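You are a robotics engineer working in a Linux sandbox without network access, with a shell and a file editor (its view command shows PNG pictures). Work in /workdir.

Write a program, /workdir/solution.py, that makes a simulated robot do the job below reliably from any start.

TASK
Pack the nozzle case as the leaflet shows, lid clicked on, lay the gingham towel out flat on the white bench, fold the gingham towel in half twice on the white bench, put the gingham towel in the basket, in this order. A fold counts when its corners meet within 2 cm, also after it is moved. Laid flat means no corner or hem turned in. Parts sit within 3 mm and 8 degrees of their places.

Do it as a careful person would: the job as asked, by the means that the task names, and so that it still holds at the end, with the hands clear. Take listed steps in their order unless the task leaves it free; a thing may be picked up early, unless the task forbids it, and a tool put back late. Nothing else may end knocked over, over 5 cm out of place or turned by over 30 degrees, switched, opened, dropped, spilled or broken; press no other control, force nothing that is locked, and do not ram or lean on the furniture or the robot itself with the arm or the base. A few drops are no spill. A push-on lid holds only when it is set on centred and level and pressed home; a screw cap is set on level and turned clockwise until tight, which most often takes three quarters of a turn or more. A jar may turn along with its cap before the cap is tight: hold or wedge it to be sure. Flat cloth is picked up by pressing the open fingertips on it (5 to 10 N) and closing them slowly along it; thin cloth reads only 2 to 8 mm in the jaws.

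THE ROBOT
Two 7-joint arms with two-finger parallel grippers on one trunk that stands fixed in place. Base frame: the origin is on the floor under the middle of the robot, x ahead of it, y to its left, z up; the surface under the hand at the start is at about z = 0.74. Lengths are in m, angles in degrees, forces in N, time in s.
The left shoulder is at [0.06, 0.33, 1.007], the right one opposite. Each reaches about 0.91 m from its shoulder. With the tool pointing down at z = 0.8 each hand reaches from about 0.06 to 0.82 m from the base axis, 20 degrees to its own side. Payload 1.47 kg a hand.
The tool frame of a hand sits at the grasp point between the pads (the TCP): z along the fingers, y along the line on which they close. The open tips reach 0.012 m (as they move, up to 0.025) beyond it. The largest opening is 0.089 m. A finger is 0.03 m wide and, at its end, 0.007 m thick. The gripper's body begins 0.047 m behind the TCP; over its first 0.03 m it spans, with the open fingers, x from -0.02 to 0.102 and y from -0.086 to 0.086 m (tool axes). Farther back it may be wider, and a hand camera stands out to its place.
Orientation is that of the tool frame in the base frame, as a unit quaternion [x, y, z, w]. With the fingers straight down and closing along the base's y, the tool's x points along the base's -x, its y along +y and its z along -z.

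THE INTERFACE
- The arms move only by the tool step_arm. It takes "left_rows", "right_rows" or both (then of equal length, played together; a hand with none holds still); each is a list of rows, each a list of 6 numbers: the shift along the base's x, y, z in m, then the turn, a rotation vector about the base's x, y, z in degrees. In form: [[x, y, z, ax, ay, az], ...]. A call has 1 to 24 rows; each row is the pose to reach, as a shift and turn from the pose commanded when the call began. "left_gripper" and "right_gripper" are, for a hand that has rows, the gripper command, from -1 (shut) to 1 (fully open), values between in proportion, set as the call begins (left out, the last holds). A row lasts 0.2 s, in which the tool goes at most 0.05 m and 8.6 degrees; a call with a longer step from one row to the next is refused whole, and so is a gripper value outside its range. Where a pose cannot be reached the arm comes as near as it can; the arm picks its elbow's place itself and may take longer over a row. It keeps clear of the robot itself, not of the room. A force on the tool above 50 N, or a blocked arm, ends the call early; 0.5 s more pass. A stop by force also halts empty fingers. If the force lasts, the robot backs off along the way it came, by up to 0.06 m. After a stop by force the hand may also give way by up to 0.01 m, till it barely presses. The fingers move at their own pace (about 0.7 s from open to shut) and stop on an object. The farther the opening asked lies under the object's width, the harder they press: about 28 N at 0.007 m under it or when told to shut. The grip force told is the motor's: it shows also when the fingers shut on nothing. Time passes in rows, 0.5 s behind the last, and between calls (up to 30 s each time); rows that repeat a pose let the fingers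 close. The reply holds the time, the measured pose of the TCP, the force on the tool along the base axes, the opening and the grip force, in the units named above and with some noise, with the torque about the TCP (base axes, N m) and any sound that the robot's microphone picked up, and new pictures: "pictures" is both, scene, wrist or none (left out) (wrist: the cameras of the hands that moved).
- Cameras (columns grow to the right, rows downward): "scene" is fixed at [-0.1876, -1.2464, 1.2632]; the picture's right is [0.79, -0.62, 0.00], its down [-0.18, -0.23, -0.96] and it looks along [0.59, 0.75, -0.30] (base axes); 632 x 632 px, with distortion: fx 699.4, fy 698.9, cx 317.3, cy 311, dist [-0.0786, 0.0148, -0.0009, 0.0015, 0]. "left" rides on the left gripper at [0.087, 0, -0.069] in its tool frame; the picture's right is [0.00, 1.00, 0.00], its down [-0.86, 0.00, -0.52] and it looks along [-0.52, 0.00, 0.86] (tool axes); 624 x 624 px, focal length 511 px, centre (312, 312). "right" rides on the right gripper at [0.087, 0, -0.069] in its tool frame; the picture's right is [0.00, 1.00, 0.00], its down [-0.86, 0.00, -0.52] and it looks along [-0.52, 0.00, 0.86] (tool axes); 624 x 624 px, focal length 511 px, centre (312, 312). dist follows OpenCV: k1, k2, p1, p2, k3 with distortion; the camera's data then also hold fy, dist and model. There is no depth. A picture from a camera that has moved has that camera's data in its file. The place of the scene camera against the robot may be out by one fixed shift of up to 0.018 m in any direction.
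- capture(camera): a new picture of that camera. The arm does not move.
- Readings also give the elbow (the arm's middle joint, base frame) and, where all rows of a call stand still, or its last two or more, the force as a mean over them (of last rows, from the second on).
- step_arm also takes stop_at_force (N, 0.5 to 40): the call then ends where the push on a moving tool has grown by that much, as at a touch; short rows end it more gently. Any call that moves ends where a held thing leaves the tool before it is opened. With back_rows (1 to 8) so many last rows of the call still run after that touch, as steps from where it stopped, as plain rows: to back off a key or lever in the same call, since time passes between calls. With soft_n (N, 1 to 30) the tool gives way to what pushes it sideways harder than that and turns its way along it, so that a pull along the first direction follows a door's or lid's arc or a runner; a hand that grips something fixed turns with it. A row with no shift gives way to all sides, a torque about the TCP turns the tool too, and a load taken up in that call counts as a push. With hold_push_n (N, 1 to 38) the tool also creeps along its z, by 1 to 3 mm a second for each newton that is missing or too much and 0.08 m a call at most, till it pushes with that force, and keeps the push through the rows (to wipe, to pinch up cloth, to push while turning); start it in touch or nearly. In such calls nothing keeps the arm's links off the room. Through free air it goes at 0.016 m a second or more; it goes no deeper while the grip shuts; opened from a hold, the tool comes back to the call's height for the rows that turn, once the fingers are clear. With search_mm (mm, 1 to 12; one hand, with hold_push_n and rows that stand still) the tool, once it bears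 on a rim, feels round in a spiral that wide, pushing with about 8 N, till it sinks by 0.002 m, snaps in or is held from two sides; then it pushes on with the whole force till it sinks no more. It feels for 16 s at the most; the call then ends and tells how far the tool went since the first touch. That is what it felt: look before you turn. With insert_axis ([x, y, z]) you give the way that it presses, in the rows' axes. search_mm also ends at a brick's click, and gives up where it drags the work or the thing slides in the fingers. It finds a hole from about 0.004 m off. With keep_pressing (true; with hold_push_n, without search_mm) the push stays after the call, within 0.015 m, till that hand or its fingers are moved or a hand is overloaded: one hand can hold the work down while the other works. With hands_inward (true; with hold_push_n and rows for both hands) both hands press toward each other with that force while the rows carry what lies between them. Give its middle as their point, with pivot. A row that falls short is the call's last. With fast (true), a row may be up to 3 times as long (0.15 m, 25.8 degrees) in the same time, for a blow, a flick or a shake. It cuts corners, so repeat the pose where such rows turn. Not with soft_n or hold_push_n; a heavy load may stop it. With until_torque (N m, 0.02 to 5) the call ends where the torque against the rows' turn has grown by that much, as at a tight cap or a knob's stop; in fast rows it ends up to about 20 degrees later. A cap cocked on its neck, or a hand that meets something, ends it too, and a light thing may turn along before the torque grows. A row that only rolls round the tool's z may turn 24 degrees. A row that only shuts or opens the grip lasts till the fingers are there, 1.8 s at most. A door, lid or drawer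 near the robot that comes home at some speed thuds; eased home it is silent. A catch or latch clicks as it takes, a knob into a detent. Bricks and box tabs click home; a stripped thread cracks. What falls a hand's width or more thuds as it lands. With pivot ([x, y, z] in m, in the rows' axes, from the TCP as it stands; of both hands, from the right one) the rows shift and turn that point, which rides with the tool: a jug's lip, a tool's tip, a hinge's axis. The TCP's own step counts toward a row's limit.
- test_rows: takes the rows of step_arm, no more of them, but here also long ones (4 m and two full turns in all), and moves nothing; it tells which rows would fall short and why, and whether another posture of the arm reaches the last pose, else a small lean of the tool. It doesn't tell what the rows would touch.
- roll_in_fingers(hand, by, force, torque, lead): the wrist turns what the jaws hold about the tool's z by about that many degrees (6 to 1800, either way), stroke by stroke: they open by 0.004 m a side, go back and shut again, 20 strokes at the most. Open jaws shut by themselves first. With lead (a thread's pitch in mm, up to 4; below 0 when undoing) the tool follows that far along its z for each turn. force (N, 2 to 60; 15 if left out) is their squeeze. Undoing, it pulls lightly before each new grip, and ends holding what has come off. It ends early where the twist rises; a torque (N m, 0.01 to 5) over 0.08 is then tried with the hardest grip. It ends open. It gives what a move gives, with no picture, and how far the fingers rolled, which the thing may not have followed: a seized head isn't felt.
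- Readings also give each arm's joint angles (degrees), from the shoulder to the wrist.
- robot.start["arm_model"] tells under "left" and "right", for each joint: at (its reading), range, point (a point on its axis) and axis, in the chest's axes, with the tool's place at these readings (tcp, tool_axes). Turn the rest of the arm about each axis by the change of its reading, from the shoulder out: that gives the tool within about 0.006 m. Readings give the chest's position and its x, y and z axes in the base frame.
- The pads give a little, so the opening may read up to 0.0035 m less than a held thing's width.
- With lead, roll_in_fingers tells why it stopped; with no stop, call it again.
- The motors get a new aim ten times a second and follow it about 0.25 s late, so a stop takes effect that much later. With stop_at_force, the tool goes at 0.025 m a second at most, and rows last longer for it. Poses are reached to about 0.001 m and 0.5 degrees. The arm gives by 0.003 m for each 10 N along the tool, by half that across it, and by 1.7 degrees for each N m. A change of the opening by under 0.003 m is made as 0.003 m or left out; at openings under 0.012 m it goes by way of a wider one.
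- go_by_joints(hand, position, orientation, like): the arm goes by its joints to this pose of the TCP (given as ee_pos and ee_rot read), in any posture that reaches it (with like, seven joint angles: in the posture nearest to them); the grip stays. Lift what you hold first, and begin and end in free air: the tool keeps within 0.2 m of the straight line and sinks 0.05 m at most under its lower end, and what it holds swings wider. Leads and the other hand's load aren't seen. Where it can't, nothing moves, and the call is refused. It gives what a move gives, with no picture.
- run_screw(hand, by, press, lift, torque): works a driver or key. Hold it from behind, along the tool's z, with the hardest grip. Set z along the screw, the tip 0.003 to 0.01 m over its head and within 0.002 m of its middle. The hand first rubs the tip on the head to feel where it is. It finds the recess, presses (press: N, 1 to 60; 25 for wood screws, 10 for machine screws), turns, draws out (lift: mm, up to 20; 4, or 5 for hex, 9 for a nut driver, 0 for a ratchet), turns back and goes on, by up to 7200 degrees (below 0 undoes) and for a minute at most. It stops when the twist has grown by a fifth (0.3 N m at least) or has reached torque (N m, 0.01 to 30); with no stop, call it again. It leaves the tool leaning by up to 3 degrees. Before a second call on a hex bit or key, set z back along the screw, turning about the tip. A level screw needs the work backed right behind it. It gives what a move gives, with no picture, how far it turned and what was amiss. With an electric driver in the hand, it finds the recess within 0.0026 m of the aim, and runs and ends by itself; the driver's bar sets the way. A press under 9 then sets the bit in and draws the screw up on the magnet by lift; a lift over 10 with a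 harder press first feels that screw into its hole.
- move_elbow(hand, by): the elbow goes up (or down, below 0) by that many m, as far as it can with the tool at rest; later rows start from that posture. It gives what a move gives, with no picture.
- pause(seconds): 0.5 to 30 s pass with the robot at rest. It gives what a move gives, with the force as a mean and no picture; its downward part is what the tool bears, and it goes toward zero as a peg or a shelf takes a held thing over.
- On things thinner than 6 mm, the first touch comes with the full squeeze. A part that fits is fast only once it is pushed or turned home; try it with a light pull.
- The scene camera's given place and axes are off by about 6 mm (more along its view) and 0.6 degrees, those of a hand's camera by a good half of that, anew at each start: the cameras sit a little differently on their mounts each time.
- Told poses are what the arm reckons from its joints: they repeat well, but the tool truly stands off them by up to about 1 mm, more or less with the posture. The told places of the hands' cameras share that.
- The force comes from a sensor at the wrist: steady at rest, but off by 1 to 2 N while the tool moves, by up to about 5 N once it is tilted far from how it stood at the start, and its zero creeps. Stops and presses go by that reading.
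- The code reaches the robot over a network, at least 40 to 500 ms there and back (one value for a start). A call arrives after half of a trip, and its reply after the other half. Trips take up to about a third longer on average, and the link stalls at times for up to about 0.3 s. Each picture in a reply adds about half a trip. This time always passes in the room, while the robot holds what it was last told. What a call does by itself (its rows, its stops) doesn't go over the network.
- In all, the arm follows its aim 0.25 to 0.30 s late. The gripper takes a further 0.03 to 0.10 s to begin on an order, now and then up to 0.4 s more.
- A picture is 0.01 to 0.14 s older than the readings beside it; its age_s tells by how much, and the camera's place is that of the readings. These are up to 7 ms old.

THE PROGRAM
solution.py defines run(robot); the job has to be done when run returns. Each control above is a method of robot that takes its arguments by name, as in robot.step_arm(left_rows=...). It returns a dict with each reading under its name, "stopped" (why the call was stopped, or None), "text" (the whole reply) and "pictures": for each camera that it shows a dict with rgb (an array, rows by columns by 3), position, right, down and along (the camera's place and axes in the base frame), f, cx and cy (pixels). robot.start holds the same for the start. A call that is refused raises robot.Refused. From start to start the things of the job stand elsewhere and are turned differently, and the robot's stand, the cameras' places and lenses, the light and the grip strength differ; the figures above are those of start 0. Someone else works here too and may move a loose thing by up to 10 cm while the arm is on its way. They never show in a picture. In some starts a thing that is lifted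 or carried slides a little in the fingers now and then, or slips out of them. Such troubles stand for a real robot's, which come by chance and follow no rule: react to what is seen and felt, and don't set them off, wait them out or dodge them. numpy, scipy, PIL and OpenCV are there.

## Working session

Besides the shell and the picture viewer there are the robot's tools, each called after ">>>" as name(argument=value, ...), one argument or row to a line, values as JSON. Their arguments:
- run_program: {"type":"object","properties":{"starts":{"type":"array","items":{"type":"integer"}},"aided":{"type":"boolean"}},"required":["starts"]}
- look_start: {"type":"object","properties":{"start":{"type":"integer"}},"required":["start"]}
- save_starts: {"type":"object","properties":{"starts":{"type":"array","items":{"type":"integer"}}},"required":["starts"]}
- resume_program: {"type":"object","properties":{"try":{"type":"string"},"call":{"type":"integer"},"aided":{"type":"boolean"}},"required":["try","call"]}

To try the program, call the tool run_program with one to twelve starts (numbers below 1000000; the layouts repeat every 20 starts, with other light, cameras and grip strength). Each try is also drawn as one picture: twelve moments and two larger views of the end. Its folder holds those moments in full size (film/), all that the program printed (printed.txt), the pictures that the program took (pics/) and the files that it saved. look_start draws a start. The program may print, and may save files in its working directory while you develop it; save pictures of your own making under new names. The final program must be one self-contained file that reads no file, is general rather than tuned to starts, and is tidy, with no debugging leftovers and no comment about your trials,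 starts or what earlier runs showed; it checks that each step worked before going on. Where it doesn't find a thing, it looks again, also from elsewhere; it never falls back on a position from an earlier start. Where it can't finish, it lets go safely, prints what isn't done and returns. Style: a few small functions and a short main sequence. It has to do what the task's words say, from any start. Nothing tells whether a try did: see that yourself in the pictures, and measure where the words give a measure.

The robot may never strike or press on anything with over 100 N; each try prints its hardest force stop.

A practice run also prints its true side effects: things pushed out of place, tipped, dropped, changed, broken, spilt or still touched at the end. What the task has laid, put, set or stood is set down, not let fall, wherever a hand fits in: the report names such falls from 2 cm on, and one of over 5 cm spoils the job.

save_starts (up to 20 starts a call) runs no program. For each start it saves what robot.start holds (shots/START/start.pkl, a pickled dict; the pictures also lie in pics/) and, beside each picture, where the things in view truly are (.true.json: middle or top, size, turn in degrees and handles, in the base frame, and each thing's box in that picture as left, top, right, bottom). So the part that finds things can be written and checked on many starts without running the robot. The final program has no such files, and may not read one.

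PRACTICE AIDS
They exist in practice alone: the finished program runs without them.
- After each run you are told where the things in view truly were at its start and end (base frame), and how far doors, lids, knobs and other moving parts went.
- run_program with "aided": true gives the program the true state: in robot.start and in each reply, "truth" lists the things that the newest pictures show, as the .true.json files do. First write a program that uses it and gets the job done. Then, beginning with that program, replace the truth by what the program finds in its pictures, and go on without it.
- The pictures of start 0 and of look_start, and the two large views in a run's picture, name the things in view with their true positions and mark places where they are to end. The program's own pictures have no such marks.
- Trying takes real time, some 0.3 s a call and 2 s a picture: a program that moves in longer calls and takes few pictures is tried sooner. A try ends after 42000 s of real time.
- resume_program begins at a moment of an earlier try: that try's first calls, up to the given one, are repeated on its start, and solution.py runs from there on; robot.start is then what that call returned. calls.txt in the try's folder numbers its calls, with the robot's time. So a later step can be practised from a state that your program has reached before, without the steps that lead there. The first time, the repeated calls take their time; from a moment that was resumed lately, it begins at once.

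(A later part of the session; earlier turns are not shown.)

View /workdir/v/a.png

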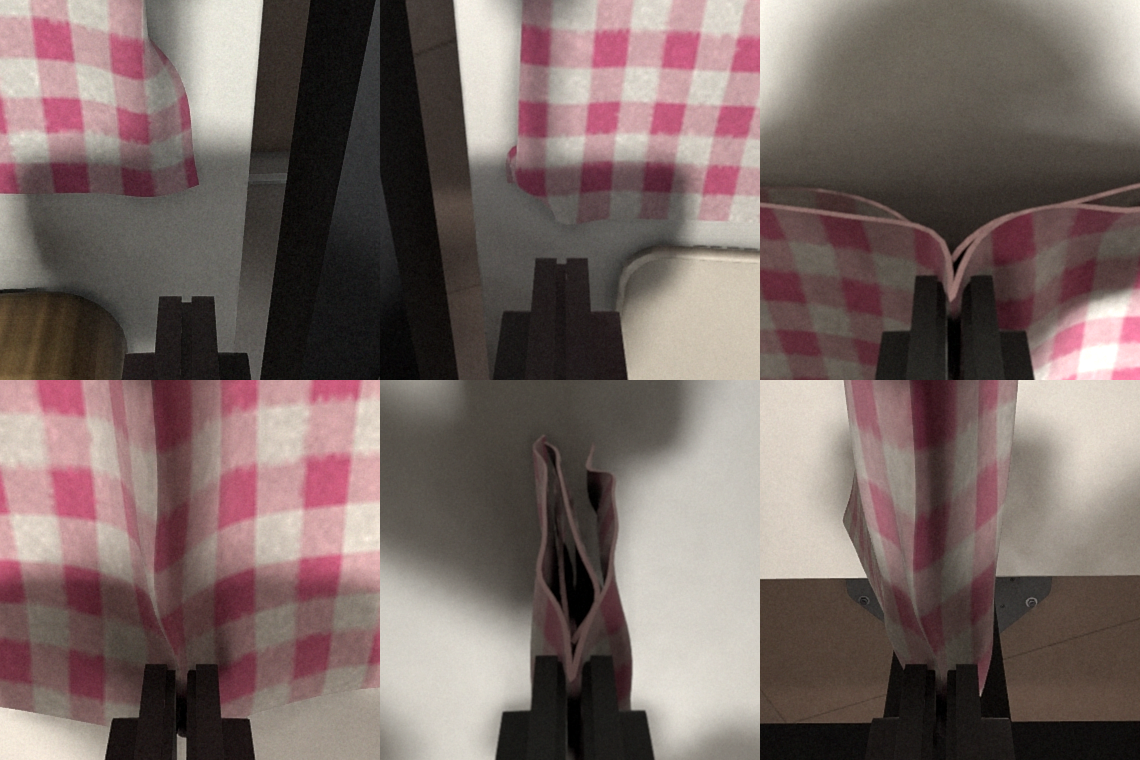

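```bash
cd /workdir && ls && wc -l src/*
```

```text
build.py
callof.py
crop.py
dev.py
devhook.py
exp1.py
exp2.py
exp3.py
exp6.py
exp7.py
exp9.py
f2var.py
f3var.py
f3var_drape.py
f3var_pinch.py
f3var_trials.py
final_050.py
final_060.py
layouts.pkl
m_c3.py
m_c4.py
m_c5.py
m_cl.py
m_cloth.py
m_cloth2.py
m_d1.py
m_d2.py
m_d3.py
m_dry.py
m_dry2.py
m_ear.py
m_elb.py
m_f2.py
m_f3.py
m_full.py
m_hooks.py
m_l1.py
m_log.py
m_noz.py
m_p2.py
m_r1.py
m_r2.py
m_r3.py
m_r4.py
m_r5.py
mont.py
parts
pics
q.py
q2.py
q3.py
queue.json
runs
shots
solution.py
src
src_bak_015
src_bak_016
src_bak_017
src_bak_019
src_bak_024
src_bak_025
src_bak_026
src_bak_050
start0
sumcloth.py
sumf2.py
sumfold.py
sumlog.py
sumnoz.py
sump.py
sumst.py
t_cal.py
t_cal2.py
t_case.py
t_ear.py
t_ear2.py
t_elb.py
t_elb2.py
t_f1.py
t_f2.py
t_fake.py
t_h.py
t_held0.py
t_held1.py
t_held2.py
t_lid.py
t_mq.py
t_noz0.py
t_noz1.py
t_noz2.py
t_noz3.py
t_off.py
t_ov.py
t_over.py
t_p1.py
t_p2.py
t_pin.py
t_pk.py
t_place.py
t_plan.py
t_r.py
t_r2.py
t_r2s.py
t_r3.py
t_r4.py
t_see.py
t_see2.py
t_see3.py
t_see4.py
t_see5.py
t_see6.py
t_tip.py
t_w.py
t_x.py
t_zoom.py
v
   91 src/a_head.py
  133 src/b_arms.py
  283 src/c_case.py
  122 src/d_see.py
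  417 src/e_towel.py
   28 src/z_main.py
 1074 total
```

```bash
cd /workdir && cat src/e_towel.py
```

```text
# ---------------------------------------------------------------- handling cloth (a grip: each hand's fingertip pose)

FINGER, CLOTH = 0.0245, BENCH + 0.005
HEAP = 0.6  # a towel that covers less than this share of its area counts as a heap
SHY = 0.01  # the flat towel lies this far off the middle, away from the basket
GIVE = 0.0015  # a pressing hand gives this far towards the other side
HANDLE = 0.45  # the folded towel is carried by this share of its crease, from the near end
OUTER = {"left": 1, "right": -1}
NEAR, FAR = 1, -1
AHEAD, ASIDE = np.eye(2)
TIP = {"left": (-0.001, -0.013), "right": (0.003, 0.008)}


def by_tips(hand, p, lift=0.0):
    """The pose of the TCP that puts the fingertips at a pose, or that much short of it."""
    tips = p[:3] - rotation(p).apply([0, 0, lift])
    q = leaned(hand, np.r_[tips - rotation(p).apply([0, 0, FINGER]), p[3:]])
    return np.r_[tips - rotation(q).apply([0, 0, FINGER]), q[3:]]


def leaning(grip, lean, way):
    """The grip with the wrists leaned ahead of the fingertips along a way."""
    return {hand: np.r_[p[:4], lean * unit(heading(-way) - p[3])] for hand, p in grip.items()}


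def reach(arms, grip, lifts, **options):
    return arms.move({hand: [by_tips(hand, p, lift) for lift in lifts] for hand, p in grip.items()}, **options)


def middle_of(grip):
    return np.mean(list(grip.values()), 0)[:2]


def carry(arms, grip, stops, **options):
    """Moves the hands as one through stops: x, y and z of their middle, and its turn. Returns the new grip."""
    middle = np.mean(list(grip.values()), 0)[:3]
    way = np.array([np.r_[middle, 0], *stops])
    way = np.vstack([np.linspace(a, b, int(abs(b[3] - a[3]) / 14) + 2)[1:] for a, b in zip(way, way[1:])])
    turns = Rotation.from_euler("z", way[:, 3:], degrees=True)
    paths = {hand: np.c_[way[:, :3] + turns.apply(p[:3] - middle), way[:, 3] + p[3], np.tile(p[4:], (len(way), 1))]
             for hand, p in grip.items()}
    arms.move({hand: [by_tips(hand, p) for p in path] for hand, path in paths.items()}, **options)
    return {hand: path[-1] for hand, path in paths.items()}


def overview(arms, bench):
    """The left hand's view of the whole free space, with the right hand out of its way."""
    arms.move({"left": overhead("left", (bench.front + 0.11, bench.middle), 1.3),
               "right": pose((max(bench.front + 0.12, 0.4), bench.middle - 0.46), 0.92)}, width=WIDE)
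    arms.raise_elbow()
    for hand in BOTH:
        arms.unwind(hand)
    return arms.look("left")


def survey(arms, bench):
    """A view of the towel and its shape; the left hand then comes down well ahead of its shoulder."""
    view = overview(arms, bench)
    shape = towel_shape(view)
    if shape is None:
        shape, view = look_around(arms, (bench.front + 0.2, bench.middle), 0.5, towel_shape, "towel", "left")
    arms.move({"left": pose((max(bench.front + 0.2, 0.44), bench.middle + 0.15), 0.95)})
    return view, shape


def find_bench(arms):
    """Measures the free space; from then on the left elbow stays this side of the basket's far rim."""
    bench = Bench(0.3, 0.05, 0.25)
    for _ in range(4):
        guess, bench = bench, free_bench(overview(arms, bench))
        if bench is None:
            bench = look_around(arms, np.add(guess[:2], [0.2, 0]), 0.5, free_bench, "towel", "left")[0]
        if np.abs(np.subtract(guess, bench)[:2]).max() < 0.03:
            break
    arms.elbow_limit = bench.middle + bench.half + BASKET[0] - 0.06
    return bench


def hover(arms, grip, width, shift_of):
    """Brings the open hands over their spots and corrects these by a close look."""
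    reach(arms, grip, [0.08], width=width)
    arms.hold(grip, pictures="wrist")
    for hand, p in grip.items():
        shift = shift_of(hand, arms.view(hand))
        if shift is None:
            raise Setback("the towel is not where it was seen")
        p[:2] += shift


def touch_down(arms, grip, **options):
    """Lowers the fingertips gently; tells whether they got down without meeting anything."""
    reach(arms, grip, [0.047], **options)
    reach(arms, grip, [0], step=0.005, stop_at_force=4)
    return max(arms.at(hand)[2] - p[2] for hand, p in grip.items()) < FINGER + 0.012


def knead(arms, grip, widths, push=6, rows=1):
    """Keeps the fingertips pressed on the cloth while they go slowly through a series of openings."""
    arms.hold(grip, rows=3, hold_push_n=push)
    for width in widths:
        arms.hold(grip, rows=rows + (width == 0), hold_push_n=push, width=width)


def pinch(arms, grip, widths, push=6):
    """Draws the cloth up between the open fingertips."""
    if not touch_down(arms, grip):
        raise Setback("something is in the way")
    knead(arms, grip, widths, push)


def release(arms, grip, width=0.028):
    """Opens the fingers, draws them back off the cloth and raises the hands upright."""
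    arms.hold(grip, width=width)
    back = {hand: by_tips(hand, p, 0.025) for hand, p in grip.items()}
    arms.move({hand: [p, pose(p, p[2] + 0.06, p[3])] for hand, p in back.items()})


def lift_clear(arms):
    arms.hold(BOTH, width=0.04)
    arms.move({hand: pose(p, max(p[2], 0.87), p[3]) for hand, p in zip(BOTH, map(arms.at, BOTH))})


def put_down(arms, bench):
    """Draws whatever cloth still hangs from the hands down onto the bench and lets go of it."""
    grip = {hand: pose(p, p[2], p[3]) for hand, p in zip(BOTH, map(arms.at, BOTH))
            if 0.0005 < arms.opening(hand) < 0.015 and p[2] > BENCH + 0.06}
    if len(grip) == 1:
        (hand,), (other,) = grip, set(BOTH) - set(grip)
        arms.move({other: pose((max(bench.front + 0.12, 0.4), bench.middle + 0.42 * OUTER[other]), 1.0)}, width=0.04)
        way = [(0.24, 0.0, 1.3), (0.24, -0.17, 1.26), (0.12, 0.16, 0.85), (0.1, 0.19, 0.78)]
        arms.move({hand: [pose((bench.front + x, bench.middle + y * OUTER[hand]), z) for x, y, z in way]}, step=0.04)
    elif grip:
        apart = np.abs(grip["left"] - grip["right"])
        way, length = (-AHEAD, 0.285) if apart[1] > apart[0] else (ASIDE, 0.2)
        lay(arms, grip, length, [bench.front + 0.18, bench.middle] + 0.42 * length * way, way)
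    lift_clear(arms)


def stretch(arms, grip):
    """Moves the hands apart till the edge between them is just taut."""
    def pull():
        arms.hold(BOTH, rows=3)
        return (arms.last["right_contact_force"][1] - arms.last["left_contact_force"][1]) / 2

    def spaced(gap):
        return {hand: np.r_[p[0], middle_of(grip)[1] + OUTER[hand] * gap / 2, p[2:]] for hand, p in grip.items()}
    slack = pull()
    reach(arms, spaced(0.48), [0], step=0.01, stop_at_force=3)
    gap = arms.at("left")[1] - arms.at("right")[1]
    while pull() - slack > 1.2 and gap > 0.2:
        gap -= 0.008
        reach(arms, spaced(gap), [0])
    return spaced(gap)


def lay(arms, grip, length, end, way, drag=0.02, height=0.007, run_up=0.05):
    """Lands the foot of the hanging cloth and draws it out flat along a way, the hands ending at end."""
    grip = carry(arms, grip, [(*end - (length + drag + run_up) * way, BENCH + length + 0.03, 0)], step=0.04, rest=2)
    stops = [(length + drag - 0.02, length - 0.015), (0.04, height + 0.018), (0, height)]
    return carry(arms, grip, [(*end - back * way, BENCH + up, 0) for back, up in stops], step=0.04)


# ---------------------------------------------------------------- spreading and folding the towel

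def hem(shape, side):
    """The near or far hem: its corner for each hand, and its turn."""
    left, right = shape.corners[[0, 1] if side == NEAR else [3, 2]]
    return {"left": left, "right": right}, heading(left - right) - 90


def inside(bench, shape, side, across, along):
    """A grip that closes across the hem, inside both of its corners and clear of what stands beside them."""
    corners, turn = hem(shape, side)
    grip = {}
    for hand, corner in corners.items():
        inset = max(along, OUTER[hand] * (corner[1] - bench.middle) - bench.half + 0.018)
        spot = corner + side * across * unit(turn) - OUTER[hand] * inset * unit(turn + 90)
        grip[hand] = pose(spot, CLOTH, 180 - 90 * OUTER[hand] + turn)
    if grip["left"][1] - grip["right"][1] < 0.23:
        raise Setback("the towel leaves no room for both hands")
    return grip


def flaw(shape, side):
    """How much is turned in along the near or far hem."""
    first = 0 if side == NEAR else 2
    return max(shape.blunt[first:first + 2].max(), (TOWEL[0] - shape.sides[first]) / 3)


def is_flat(shape, tolerance):
    full_size = shape.sides[[1, 3]].min() > TOWEL[1] - tolerance and shape.area > 0.97
    return full_size and max(flaw(shape, NEAR), flaw(shape, FAR)) < tolerance


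def spread(arms, bench, shape, side, flip):
    """Hangs the towel from the corners of a hem and lays it down, turned over or not; returns where that hem ends."""
    corners, turn = hem(shape, side)
    heaped = shape.area < HEAP
    if heaped:
        grip, turn = {hand: pose(corner + TIP[hand], CLOTH) for hand, corner in corners.items()}, 0
        if grip["left"][1] - grip["right"][1] < 0.19:
            raise Setback("the towel leaves no room for both hands")
    else:
        grip = inside(bench, shape, side, 0.01, 0.01)
    hover(arms, grip, 0.04, lambda hand, view: corner_shift(view, corners[hand], turn + OUTER[hand] * (90 + 45 * side)))
    pinch(arms, grip, (0.028, 0.016, 0))
    if min(map(arms.opening, BOTH)) < 0.001:
        raise Setback("missed a corner")
    gap = np.linalg.norm(grip["left"][:2] - grip["right"][:2]) - 0.02
    high = {hand: pose((bench.front + 0.22, bench.middle + OUTER[hand] * gap / 2), 1.075, p[3] - turn, -15 * heaped)
            for hand, p in grip.items()}
    arms.move({hand: [by_tips(hand, grip[hand], 0.05), by_tips(hand, high[hand])] for hand in BOTH})
    grip = stretch(arms, high)
    bunched = (grip["left"][1] - grip["right"][1] < 0.41) * np.sign(arms.opening("right") - arms.opening("left"))
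    way = side if flip else -side
    end = (bench.front + (0.325 if way > 0 else 0.055), bench.middle - SHY + 0.033 * bunched)
    release(arms, lay(arms, grip, 0.285, np.array(end), way * AHEAD))
    return -way


def centre(arms, bench, shape):
    """Slides the towel back if it is too close to the basket or to what stands behind it; returns its shape."""
    far, left = shape.corners.max(0)
    off = np.array([bench.front + 0.345 - far, bench.middle - SHY - shape.corners[:, 1].mean()])
    if off[0] > -0.012 and left < bench.middle + bench.half - 0.006:
        return shape
    if not touch_down(arms, inside(bench, shape, NEAR, 0.05, shape.sides[0] / 2 - 0.14), width=0):
        raise Setback("something is in the way")
    arms.hold(BOTH, rows=3, hold_push_n=5)
    arms.move({hand: arms.at(hand) + np.r_[off, 0, 0, 0, 0] for hand in BOTH}, step=0.012, hold_push_n=5)
    arms.rise(BOTH, 0.08)
    return survey(arms, bench)[1]


def iron(arms, bench, shape, side):
    """Strokes the corners of a hem outwards, just over the cloth, and presses them flat."""
    ends = inside(bench, shape, side, 0.0, 0.009 - np.clip(TOWEL[0] - 0.01 - shape.sides[1 - side], 0, 0.03))
    if touch_down(arms, inside(bench, shape, side, 0.06, 0.05), width=0):
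        reach(arms, ends, [-0.001], step=0.015)
        arms.hold(BOTH, rows=4, hold_push_n=8)
    arms.rise(BOTH, 0.075)


def knead_corner(arms, shape, index, inset, widths, z=BENCH + 0.002):
    """Works a corner between two fingertips on its diagonal, the outer one on its very tip."""
    hand, side = ("left", "right", "right", "left")[index], NEAR if index < 2 else FAR
    corner, outward = shape.corners[index], hem(shape, side)[1] + OUTER[hand] * (90 + 45 * side)
    spot = corner - inset * unit(outward) + 0.004 * OUTER[hand] * side * unit(outward + 90)
    grip = {hand: pose(spot, CLOTH, wrap(outward + 90, 180, 180))}
    hover(arms, grip, widths[0], lambda _, view: corner_shift(view, corner, outward, z))
    if touch_down(arms, grip):
        knead(arms, grip, widths[1:], rows=3)
    reach(arms, grip, [0.08])


def smooth(arms, bench, sides):
    """Pulls pleats out of the corners of these hems and irons them; returns the towel's shape."""
    shape = survey(arms, bench)[1]
    if shape.area < 0.75:
        return shape
    pleated = [index for side in sides for index in (1 - side, 2 - side) if shape.blunt[index] > 0.012]
    for index in pleated:
        knead_corner(arms, shape, index, 0.034, (0.044, 0.059, 0.074, WIDE))
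        shape = survey(arms, bench)[1]
    for side in sides:
        iron(arms, bench, shape, side)
    return survey(arms, bench)[1]


def flatten(arms, bench):
    """Spreads and smooths the towel till it lies flat; a hem that stays tucked under is turned to the top."""
    shape, held, flip = survey(arms, bench)[1], FAR, True
    for tolerance in np.linspace(0.013, 0.023, 7):
        try:
            heaped, tucked = shape.area < HEAP, flaw(shape, -held) > max(0.02, flaw(shape, held))
            flip = heaped or not flip and (tucked or tolerance > 0.019)
            side = NEAR if heaped else held if flip else -held
            held = spread(arms, bench, centre(arms, bench, shape) if side == FAR else shape, side, flip)
            shape = smooth(arms, bench, [-held] if flip else [held, -held])
            if not flip and shape.blunt.max() > 0.012:
                shape = smooth(arms, bench, [NEAR if shape.blunt.argmax() < 2 else FAR])
            if not flip and is_flat(shape, tolerance):
                # Spreading leaves the far left corner curled up; arching it the other way takes that out.
                shape = centre(arms, bench, shape)
                return knead_corner(arms, shape, 3, 0.024, (0.044, 0.034, 0.024, 0.044), BENCH + 0.012)
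        except Setback:
            put_down(arms, bench)
            shape = survey(arms, bench)[1]
    raise Setback("the towel does not lie flat")


def beside(grip):
    """The grip with each hand upright and well out to its own side."""
    return {hand: pose(p[:2] + 0.11 * OUTER[hand] * ASIDE, p[2], p[3]) for hand, p in grip.items()}


def over_middle(arms, view, shape, yaws, insets):
    """Brings a far and a near hand (in the order of yaws) over the towel's middle line; returns grip and turn."""
    near, far = middle_line(shape)
    turn = heading(far - near)
    spots = far - insets[0] * unit(turn), near + insets[1] * unit(turn)
    grip = {hand: pose(spot, CLOTH, yaw + turn) for (hand, yaw), spot in zip(yaws.items(), spots)}
    reach(arms, beside(grip), [0.13], width=0.043)
    hover(arms, grip, 0.043, lambda hand, close: weave_shift(close, view, grip[hand][:2]))
    return {hand: p + [0, OUTER[hand] * GIVE, 0, 0, 0, 0] for hand, p in grip.items()}, turn


def check_hold(arms, grip, least):
    """Lifts the pinched cloth a little; if a hand holds less than its least thickness, both smooth it down again."""
    reach(arms, grip, [0.02], step=0.02)
    if any(arms.opening(hand) < thickness for hand, thickness in zip(BOTH, least)):
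        reach(arms, grip, [0], step=0.01)
        knead(arms, grip, np.arange(0.014, 0.07, 0.012), 8)
        reach(arms, grip, [0.07])
        reach(arms, beside(grip), [0.12])
        raise Setback("missed a layer of the towel")


def fold_once(arms, bench, view, shape):
    """Lifts the towel across its middle so that it hangs double, turns it a quarter and lays it down, crease near."""
    too_far = strain("right", pose(shape.corners[2:].mean(0) - 0.02 * AHEAD, CLOTH + FINGER)) > 0
    side, length = 1 if too_far else -1, TOWEL[0] / 2 - 0.02
    yaws = {hand: 180 - 90 * (OUTER[hand] + side) for hand in BOTH[::side]}
    grip, turn = over_middle(arms, view, shape, yaws, (0.024, 0.024))
    pinch(arms, grip, (0.031, 0.018, 0), 8)
    check_hold(arms, grip, (0.001, 0.001))
    room, top = bench.half - TOWEL[1] / 2 - 0.02, BENCH + length + 0.035
    end = np.clip([0.36, 0], [bench.front + 0.06, bench.middle - room], [bench.front + 0.1, bench.middle + room])
    stops = [(*middle_of(grip), top, 20 * side - turn), (bench.front + 0.22, end[1], top, 90 * side - turn)]
    grip = carry(arms, grip, stops, step=0.035)
    release(arms, lay(arms, leaning(grip, 55, -end), length, end, -AHEAD, height=0.015, run_up=0.03), 0.02)


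def fold_again(arms, bench, view, shape):
    """Lifts the folded towel across its middle in the same way and lays it down with the new crease to the left."""
    length = TOWEL[1] / 2 - 0.02
    grip, turn = over_middle(arms, view, shape, {"left": 180, "right": 180}, (0.03, 0.011))
    pinch(arms, grip, (0.035, 0.026, 0.017), 8)
    # Shutting under the full push would squeeze the inner layer out.
    arms.hold(BOTH, rows=4, hold_push_n=2)
    arms.hold(BOTH, rows=2, width=0)
    check_hold(arms, grip, (0.003, 0.001))
    grip = carry(arms, grip, [(*middle_of(grip), BENCH + length + 0.035, -turn)], step=0.035)
    end = np.array([bench.front + 0.19, bench.middle - bench.half + length + 0.08])
    grip = lay(arms, leaning(grip, 45, ASIDE), length, end, ASIDE, drag=0.04, height=0.012, run_up=0.025)
    release(arms, grip, 0.02)
    reach(arms, beside(grip), [0.12])


def folds_in(shape):
    """How often the towel is folded, going by its sides; None if it is neither flat nor neatly folded."""
    for folds, size in enumerate([TOWEL, TOWEL[::-1] / [1, 2], TOWEL[::-1] / 2]):
        if np.abs(shape.sides - np.tile(size, 2)).max() < 0.03:
            return folds


def fold_twice(arms, bench):
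    for _ in range(7):
        view, shape = survey(arms, bench)
        folds = folds_in(shape)
        if folds == 2:
            return
        if folds is None:
            flatten(arms, bench)
            continue
        try:
            (fold_once, fold_again)[folds](arms, bench, view, shape)
        except Setback:
            put_down(arms, bench)
    raise Setback("the folds do not come out right")


def take_crease(arms, shape, lean):
    """Takes the raised crease of the folded towel without pressing on the layers; with less lean it digs deeper."""
    near, far = shape.corners[[0, 3]]
    spot, outward = near + HANDLE * (far - near), heading(far - near) + 90
    grip = leaning({"left": pose(spot - 0.011 * unit(outward), BENCH, outward + 90)}, lean, unit(outward))
    hover(arms, grip, 0.046, lambda hand, view: edge_shift(view, spot, outward))
    for width in (0.046, 0.03, 0.015, 0):
        grip["left"][2] = BENCH + max(width / 2 + 0.007, 0.0115) * np.sin(np.radians(lean)) + 0.002
        if width > 0.04:
            touch_down(arms, grip)
        else:
            reach(arms, grip, [0], width=width, rest=1)
    if arms.opening("left") < 0.003:
        release(arms, grip, 0.046)
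        raise Setback("missed the crease")
    return grip


def to_basket(arms, grip, basket):
    """Draws the folded towel by its crease low over the basket's rim and lays it on the bottom."""
    way, turn = unit(basket[2] + 90), basket[2] + 180 - grip["left"][3]
    middle = basket[:2] + (HANDLE - 0.5) * TOWEL[0] / 2 * unit(basket[2])
    stops = [(*middle_of(grip), BENCH + 0.02, 0), (*middle - 0.23 * way, BENCH + 0.03, turn)]
    grip = carry(arms, leaning(grip, 0, way), stops, step=0.025)
    stops = [(-0.15, 0.1), (-0.04, 0.1), (0.045, 0.035), (0.055, 0.015)]
    release(arms, carry(arms, grip, [(*middle + along * way, BENCH + up, 0) for along, up in stops], step=0.02))


def stow(arms, bench):
    """Brings the folded towel into the basket and looks whether it lies within the rim."""
    for lean in (20, 13, 7, 7):
        arms.hold(LEFT, width=WIDE)
        basket, view = look_around(arms, (bench.front + 0.17, bench.middle + 0.39), 0.52, find_basket, "basket", "left")
        if lies_in(towel_shape(view, BENCH + 0.012), basket):
            return
        shape = survey(arms, bench)[1]
        if folds_in(shape) != 2:
            raise Setback("the towel does not lie folded on the bench or in the basket")
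        try:
            to_basket(arms, take_crease(arms, shape, lean), basket)
        except Setback:
            lift_clear(arms)
    raise Setback("the towel does not come along")
```

```bash
cd /workdir && cat src/a_head.py src/b_arms.py src/z_main.py
```

```text
"""Packs the nozzle case, then spreads the gingham towel, folds it twice and lays it in the basket."""
from collections import namedtuple
from contextlib import suppress
from itertools import product

import cv2
import numpy as np
from scipy.ndimage import map_coordinates
from scipy.spatial.transform import Rotation

BENCH = 0.74
WIDE = 0.089
BOTH, LEFT, RIGHT = ("left", "right"), ("left",), ("right",)
SHOULDER = {"left": np.array([0.06, 0.33, 1.007]), "right": np.array([0.06, -0.33, 1.007])}
MOUNT = np.array([0.0, -0.0388, -0.104])


class Setback(Exception):
    """A step did not go as planned; the caller looks again and tries anew."""


# ---------------------------------------------------------------- geometry

def unit(angle):
    return np.stack([np.cos(np.radians(angle)), np.sin(np.radians(angle))], -1)


def heading(v):
    return np.degrees(np.arctan2(v[1], v[0]))


def wrap(angle, about=0.0, period=360.0):
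    return about + (angle - about + period / 2) % period - period / 2


def at_height(xy, z):
    return np.concatenate([xy, np.broadcast_to(z, np.shape(xy)[:-1])[..., None]], -1)


def pose(xy, z, yaw=180.0, pitch=0.0):
    """Tool pose; the camera faces towards yaw, and a pitch of -31 makes it look straight down."""
    return np.array([xy[0], xy[1], z, yaw, pitch, 0.0])


def rotation(p):
    return Rotation.from_euler("ZYX", [p[3], -p[4], p[5]], degrees=True) * Rotation.from_quat([0, 1, 0, 0])


def strain(hand, p, elbow_limit=1.0):
    """1 where a pose is too far out, -1 where it folds the arm up or puts its elbow too far left, else 0."""
    along = rotation(p).apply([0, 0, 1])
    wrist = p[:3] - 0.247 * along - SHOULDER[hand]
    if np.hypot(wrist @ along, np.linalg.norm(np.cross(wrist, along)) - 0.076) > (0.64 if p[2] < 0.8 else 0.63):
        return 1
    out = np.linalg.norm(wrist[:2])
    span = np.hypot(out - 0.076, wrist[2])
    upper_arm = np.arctan2(wrist[2], out - 0.076) + np.arccos(np.clip((span - 0.035 / span) / 0.594, -1, 1))
    elbow = SHOULDER[hand][1] + 0.297 * np.cos(upper_arm) * wrist[1] / out
    return -int(p[2] > 0.9 and out < 0.26 or 0.82 < p[2] < 1.15 and elbow > elbow_limit)


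def leaned(hand, p, elbow_limit=1.0):
    """The pose with the tool leaned as far as the arm needs to reach it."""
    way, out = strain(hand, p, elbow_limit), heading(p[:2] - SHOULDER[hand][:2])
    for lean in range(0, 50, 2):
        q = p + np.r_[0, 0, 0, 0, way * lean * unit(out - p[3])]
        if strain(hand, q, elbow_limit) * way <= 0:
            break
    return q


def overhead(hand, xy, z):
    """The pose in which the hand's camera looks at a point of the bench from this height, straight down if it can."""
    for slant in range(0, 32, 3):
        p = pose(np.add(xy, [(z - BENCH) * np.tan(np.radians(slant)), 0]), z, 180, slant - 31)
        p[:3] -= rotation(p).apply([0.087, 0, -0.069])
        if strain(hand, p) >= 0:
            break
    return p


def search(score, guess, span, steps=7, rounds=5):
    """Coarse-to-fine grid search; returns the best parameters and their score."""
    grid = np.array(list(product(np.linspace(-1, 1, steps), repeat=len(guess))))
    for level in range(rounds):
        tries = guess + grid * span * (2.5 / steps) ** level
        scores = score(tries)
        guess = tries[np.argmax(scores)]
    return guess, scores.max()


# ---------------------------------------------------------------- cameras and arms

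class View:
    """One picture of a hand camera, which stands off the TCP by mount (in the camera's axes)."""

    def __init__(self, picture, tcp, mount):
        self.rgb = picture["rgb"].astype(np.float32)
        self.grey = self.rgb.mean(2)
        self.axes = np.array([picture["right"], picture["down"], picture["along"]])
        self.position = tcp + mount @ self.axes
        self.f, self.centre = picture["f"], np.array([picture["cx"], picture["cy"]]) - 0.5

    def project(self, points):
        local = (points - self.position) @ self.axes.T
        return self.f * local[..., :2] / np.maximum(local[..., 2:], 1e-3) + self.centre

    def sees(self, points, margin=0):
        return np.all(np.abs(self.project(points) - self.centre) < self.centre - margin, -1)

    def sample(self, image, points):
        pixels = self.project(points)
        return map_coordinates(image, [pixels[..., 1], pixels[..., 0]], order=1, mode="nearest")

    def on_plane(self, pixels, z):
        rays = at_height((pixels - self.centre) / self.f, 1.0) @ self.axes
        return self.position[:2] + rays[..., :2] * (z - self.position[2]) / np.minimum(rays[..., 2:], -1e-3)


def fit_mount(picture, tcp, turn):
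    """Where the hand's camera really sits, from the outline of the wide open fingers."""
    view, along = View(picture, tcp, MOUNT), np.linspace(0.15, 0.9, 12)[:, None]
    edge = np.array([-0.015, 0.045, 0.012]) + np.vstack([along * [0.03, 0, 0], along * [0, 0, -0.012]])
    edge = np.vstack([edge, edge * [1, -1, 1]])
    outward = np.tile(np.repeat([[0, 0, 1.0], [-1, 0, 0]], 12, 0), (2, 1))
    points = np.array([tcp + turn.apply(edge + outward * d / 1000) for d in (0.4, 1.2, 4, -0.4, -1.2, -4)])
    dark = np.median(view.sample(view.grey, tcp + turn.apply(edge * [0.3, 1, 0])))
    light = np.clip((view.grey - dark) / (dark + 30), 0.2, 1.2)

    def score(mounts):
        values = view.sample(light, points - ((mounts - MOUNT) @ view.axes)[:, None, None])
        return (values[:, :3] - values[:, 3:]).mean((1, 2))
    return search(score, MOUNT, np.array([0.008, 0.008, 0.014]), steps=9)


class Arms:
    """Absolute poses and calibrated pictures on top of the robot's relative rows."""

    def __init__(self, robot):
        self.robot, self.last = robot, robot.start
        self.yaw = {"left": 180 + self.last["left_joint angles"][6], "right": 180 - self.last["right_joint angles"][6]}
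        self.mount = {hand: (MOUNT, 0.0) for hand in BOTH}
        self.elbow_limit = 0.385
        for hand in BOTH:
            if hand in self.last["pictures"]:
                self.view(hand)

    def at(self, hand):
        turn = Rotation.from_quat(self.last[hand + "_ee_rot"]) * Rotation.from_quat([0, 1, 0, 0]).inv()
        yaw, pitch, roll = turn.as_euler("ZYX", degrees=True)
        return np.r_[self.last[hand + "_ee_pos"], wrap(yaw, self.yaw[hand]), -pitch, roll]

    def opening(self, hand):
        return self.last[hand + "_opening"]

    def view(self, hand):
        picture, here = self.last["pictures"][hand], self.at(hand)
        if self.opening(hand) > WIDE - 0.001 and self.mount[hand][1] < 0.9:
            self.mount[hand] = max(self.mount[hand], fit_mount(picture, here[:3], rotation(here)), key=lambda m: m[1])
        return View(picture, here[:3], self.mount[hand][0])

    def look(self, hand):
        self.hold([hand], pictures="wrist")
        return self.view(hand)

    def play(self, rows, width=None, **options):
        """Plays equally long lists of poses; tells whether a touch that was asked for ended them."""
        for first in range(0, len(next(iter(rows.values()))), 24):
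            call = dict(options)
            for hand, poses in rows.items():
                here, part = self.at(hand), poses[first:first + 24]
                call[hand + "_rows"] = [
                    np.r_[p[:3] - here[:3], (rotation(p) * rotation(here).inv()).as_rotvec(degrees=True)].tolist()
                    for p in part]
                if width is not None:
                    call[hand + "_gripper"] = float(np.clip(2 * width / WIDE - 1, -1, 1))
            self.last = self.robot.step_arm(**call)
            self.yaw.update({hand: self.at(hand)[3] for hand in rows})
            stop = self.last["stopped"]
            if stop and "stop_at_force" in options and "changed by" in stop:
                return True
            if stop and not ("hold_push_n" in options and "held thing" in stop):
                raise Setback(stop)
            off = max(np.linalg.norm(self.at(h)[:3] - poses[first:first + 24][-1][:3]) for h, poses in rows.items())
            if off > 0.015 and "hold_push_n" not in options:
                raise Setback("a pose was out of reach")
        return False

    def raise_elbow(self):
        """Brings the left elbow back over its arm, where it is clear of the wall."""
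        if abs(self.last["left_joint angles"][2]) > 20:
            self.last = self.robot.move_elbow(hand="left", by=0.2)

    def unwind(self, hand):
        """Takes the twist out of an upper arm that has wound itself up; for a hand in free air at a yaw of 180."""
        joints, here = self.last[hand + "_joint angles"], self.at(hand)
        if abs(joints[2]) > 40:
            swing = float(wrap(joints[0] + joints[2]))
            with suppress(self.robot.Refused):
                self.last = self.robot.go_by_joints(hand=hand, position=here[:3].tolist(),
                                                    orientation=rotation(here).as_quat().tolist(),
                                                    like=[swing, -15, 0, joints[3], 0, joints[5], swing])

    def move(self, paths, step=0.048, rest=0, **options):
        """Moves one or both hands in straight lines through a pose or a list of poses."""
        if "left" in paths and self.last["left_elbow"][1] > 0.385:
            self.raise_elbow()
        ways = {hand: [self.at(hand)] + [leaned(hand, p, self.elbow_limit) for p in np.atleast_2d(path)]
                for hand, path in paths.items()}
        rows = {hand: [] for hand in ways}
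        for leg in range(1, len(next(iter(ways.values())))):
            spans = [way[leg] - way[leg - 1] for way in ways.values()]
            count = max(max(np.linalg.norm(s[:3]) / step, np.linalg.norm(s[3:]) / 7.0) for s in spans)
            for hand, way in ways.items():
                rows[hand] += list(np.linspace(way[leg - 1], way[leg], max(int(np.ceil(count)), 1) + 1)[1:])
        return self.play({hand: r + r[-1:] * rest for hand, r in rows.items()}, **options)

    def rise(self, hands, by, **options):
        return self.move({hand: self.at(hand) + [0, 0, by, 0, 0, 0] for hand in hands}, **options)

    def hold(self, hands, rows=1, **options):
        return self.play({hand: [self.at(hand)] * rows for hand in hands}, **options)


# ---------------------------------------------------------------- the job

def attempt(step, recover, arms, *args, tries=3):
    """Runs a step; after a setback the hands let go safely and the step begins anew with a look."""
    for left in reversed(range(tries)):
        try:
            return step(arms, *args)
        except (Setback, arms.robot.Refused):
            recover(arms)
            if not left:
                raise


def run(robot):
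    arms = Arms(robot)
    to_do = ["pack the nozzles", "click the lid on", "lay the towel flat", "fold it twice", "put it in the basket"]
    try:
        case = attempt(pack_nozzles, stand_down, arms)
        to_do.pop(0)
        attempt(close_lid, stand_down, arms, case)
        to_do.pop(0)
        bench = attempt(find_bench, lift_clear, arms)
        for step in (flatten, fold_twice, stow):
            attempt(step, lift_clear, arms, bench, tries=2)
            to_do.pop(0)
        print("The case is packed and shut, and the towel lies folded in the basket.")
    except (Setback, robot.Refused) as trouble:
        print(f"Stopped: {trouble}. Not done: {', '.join(to_do)}.")
```

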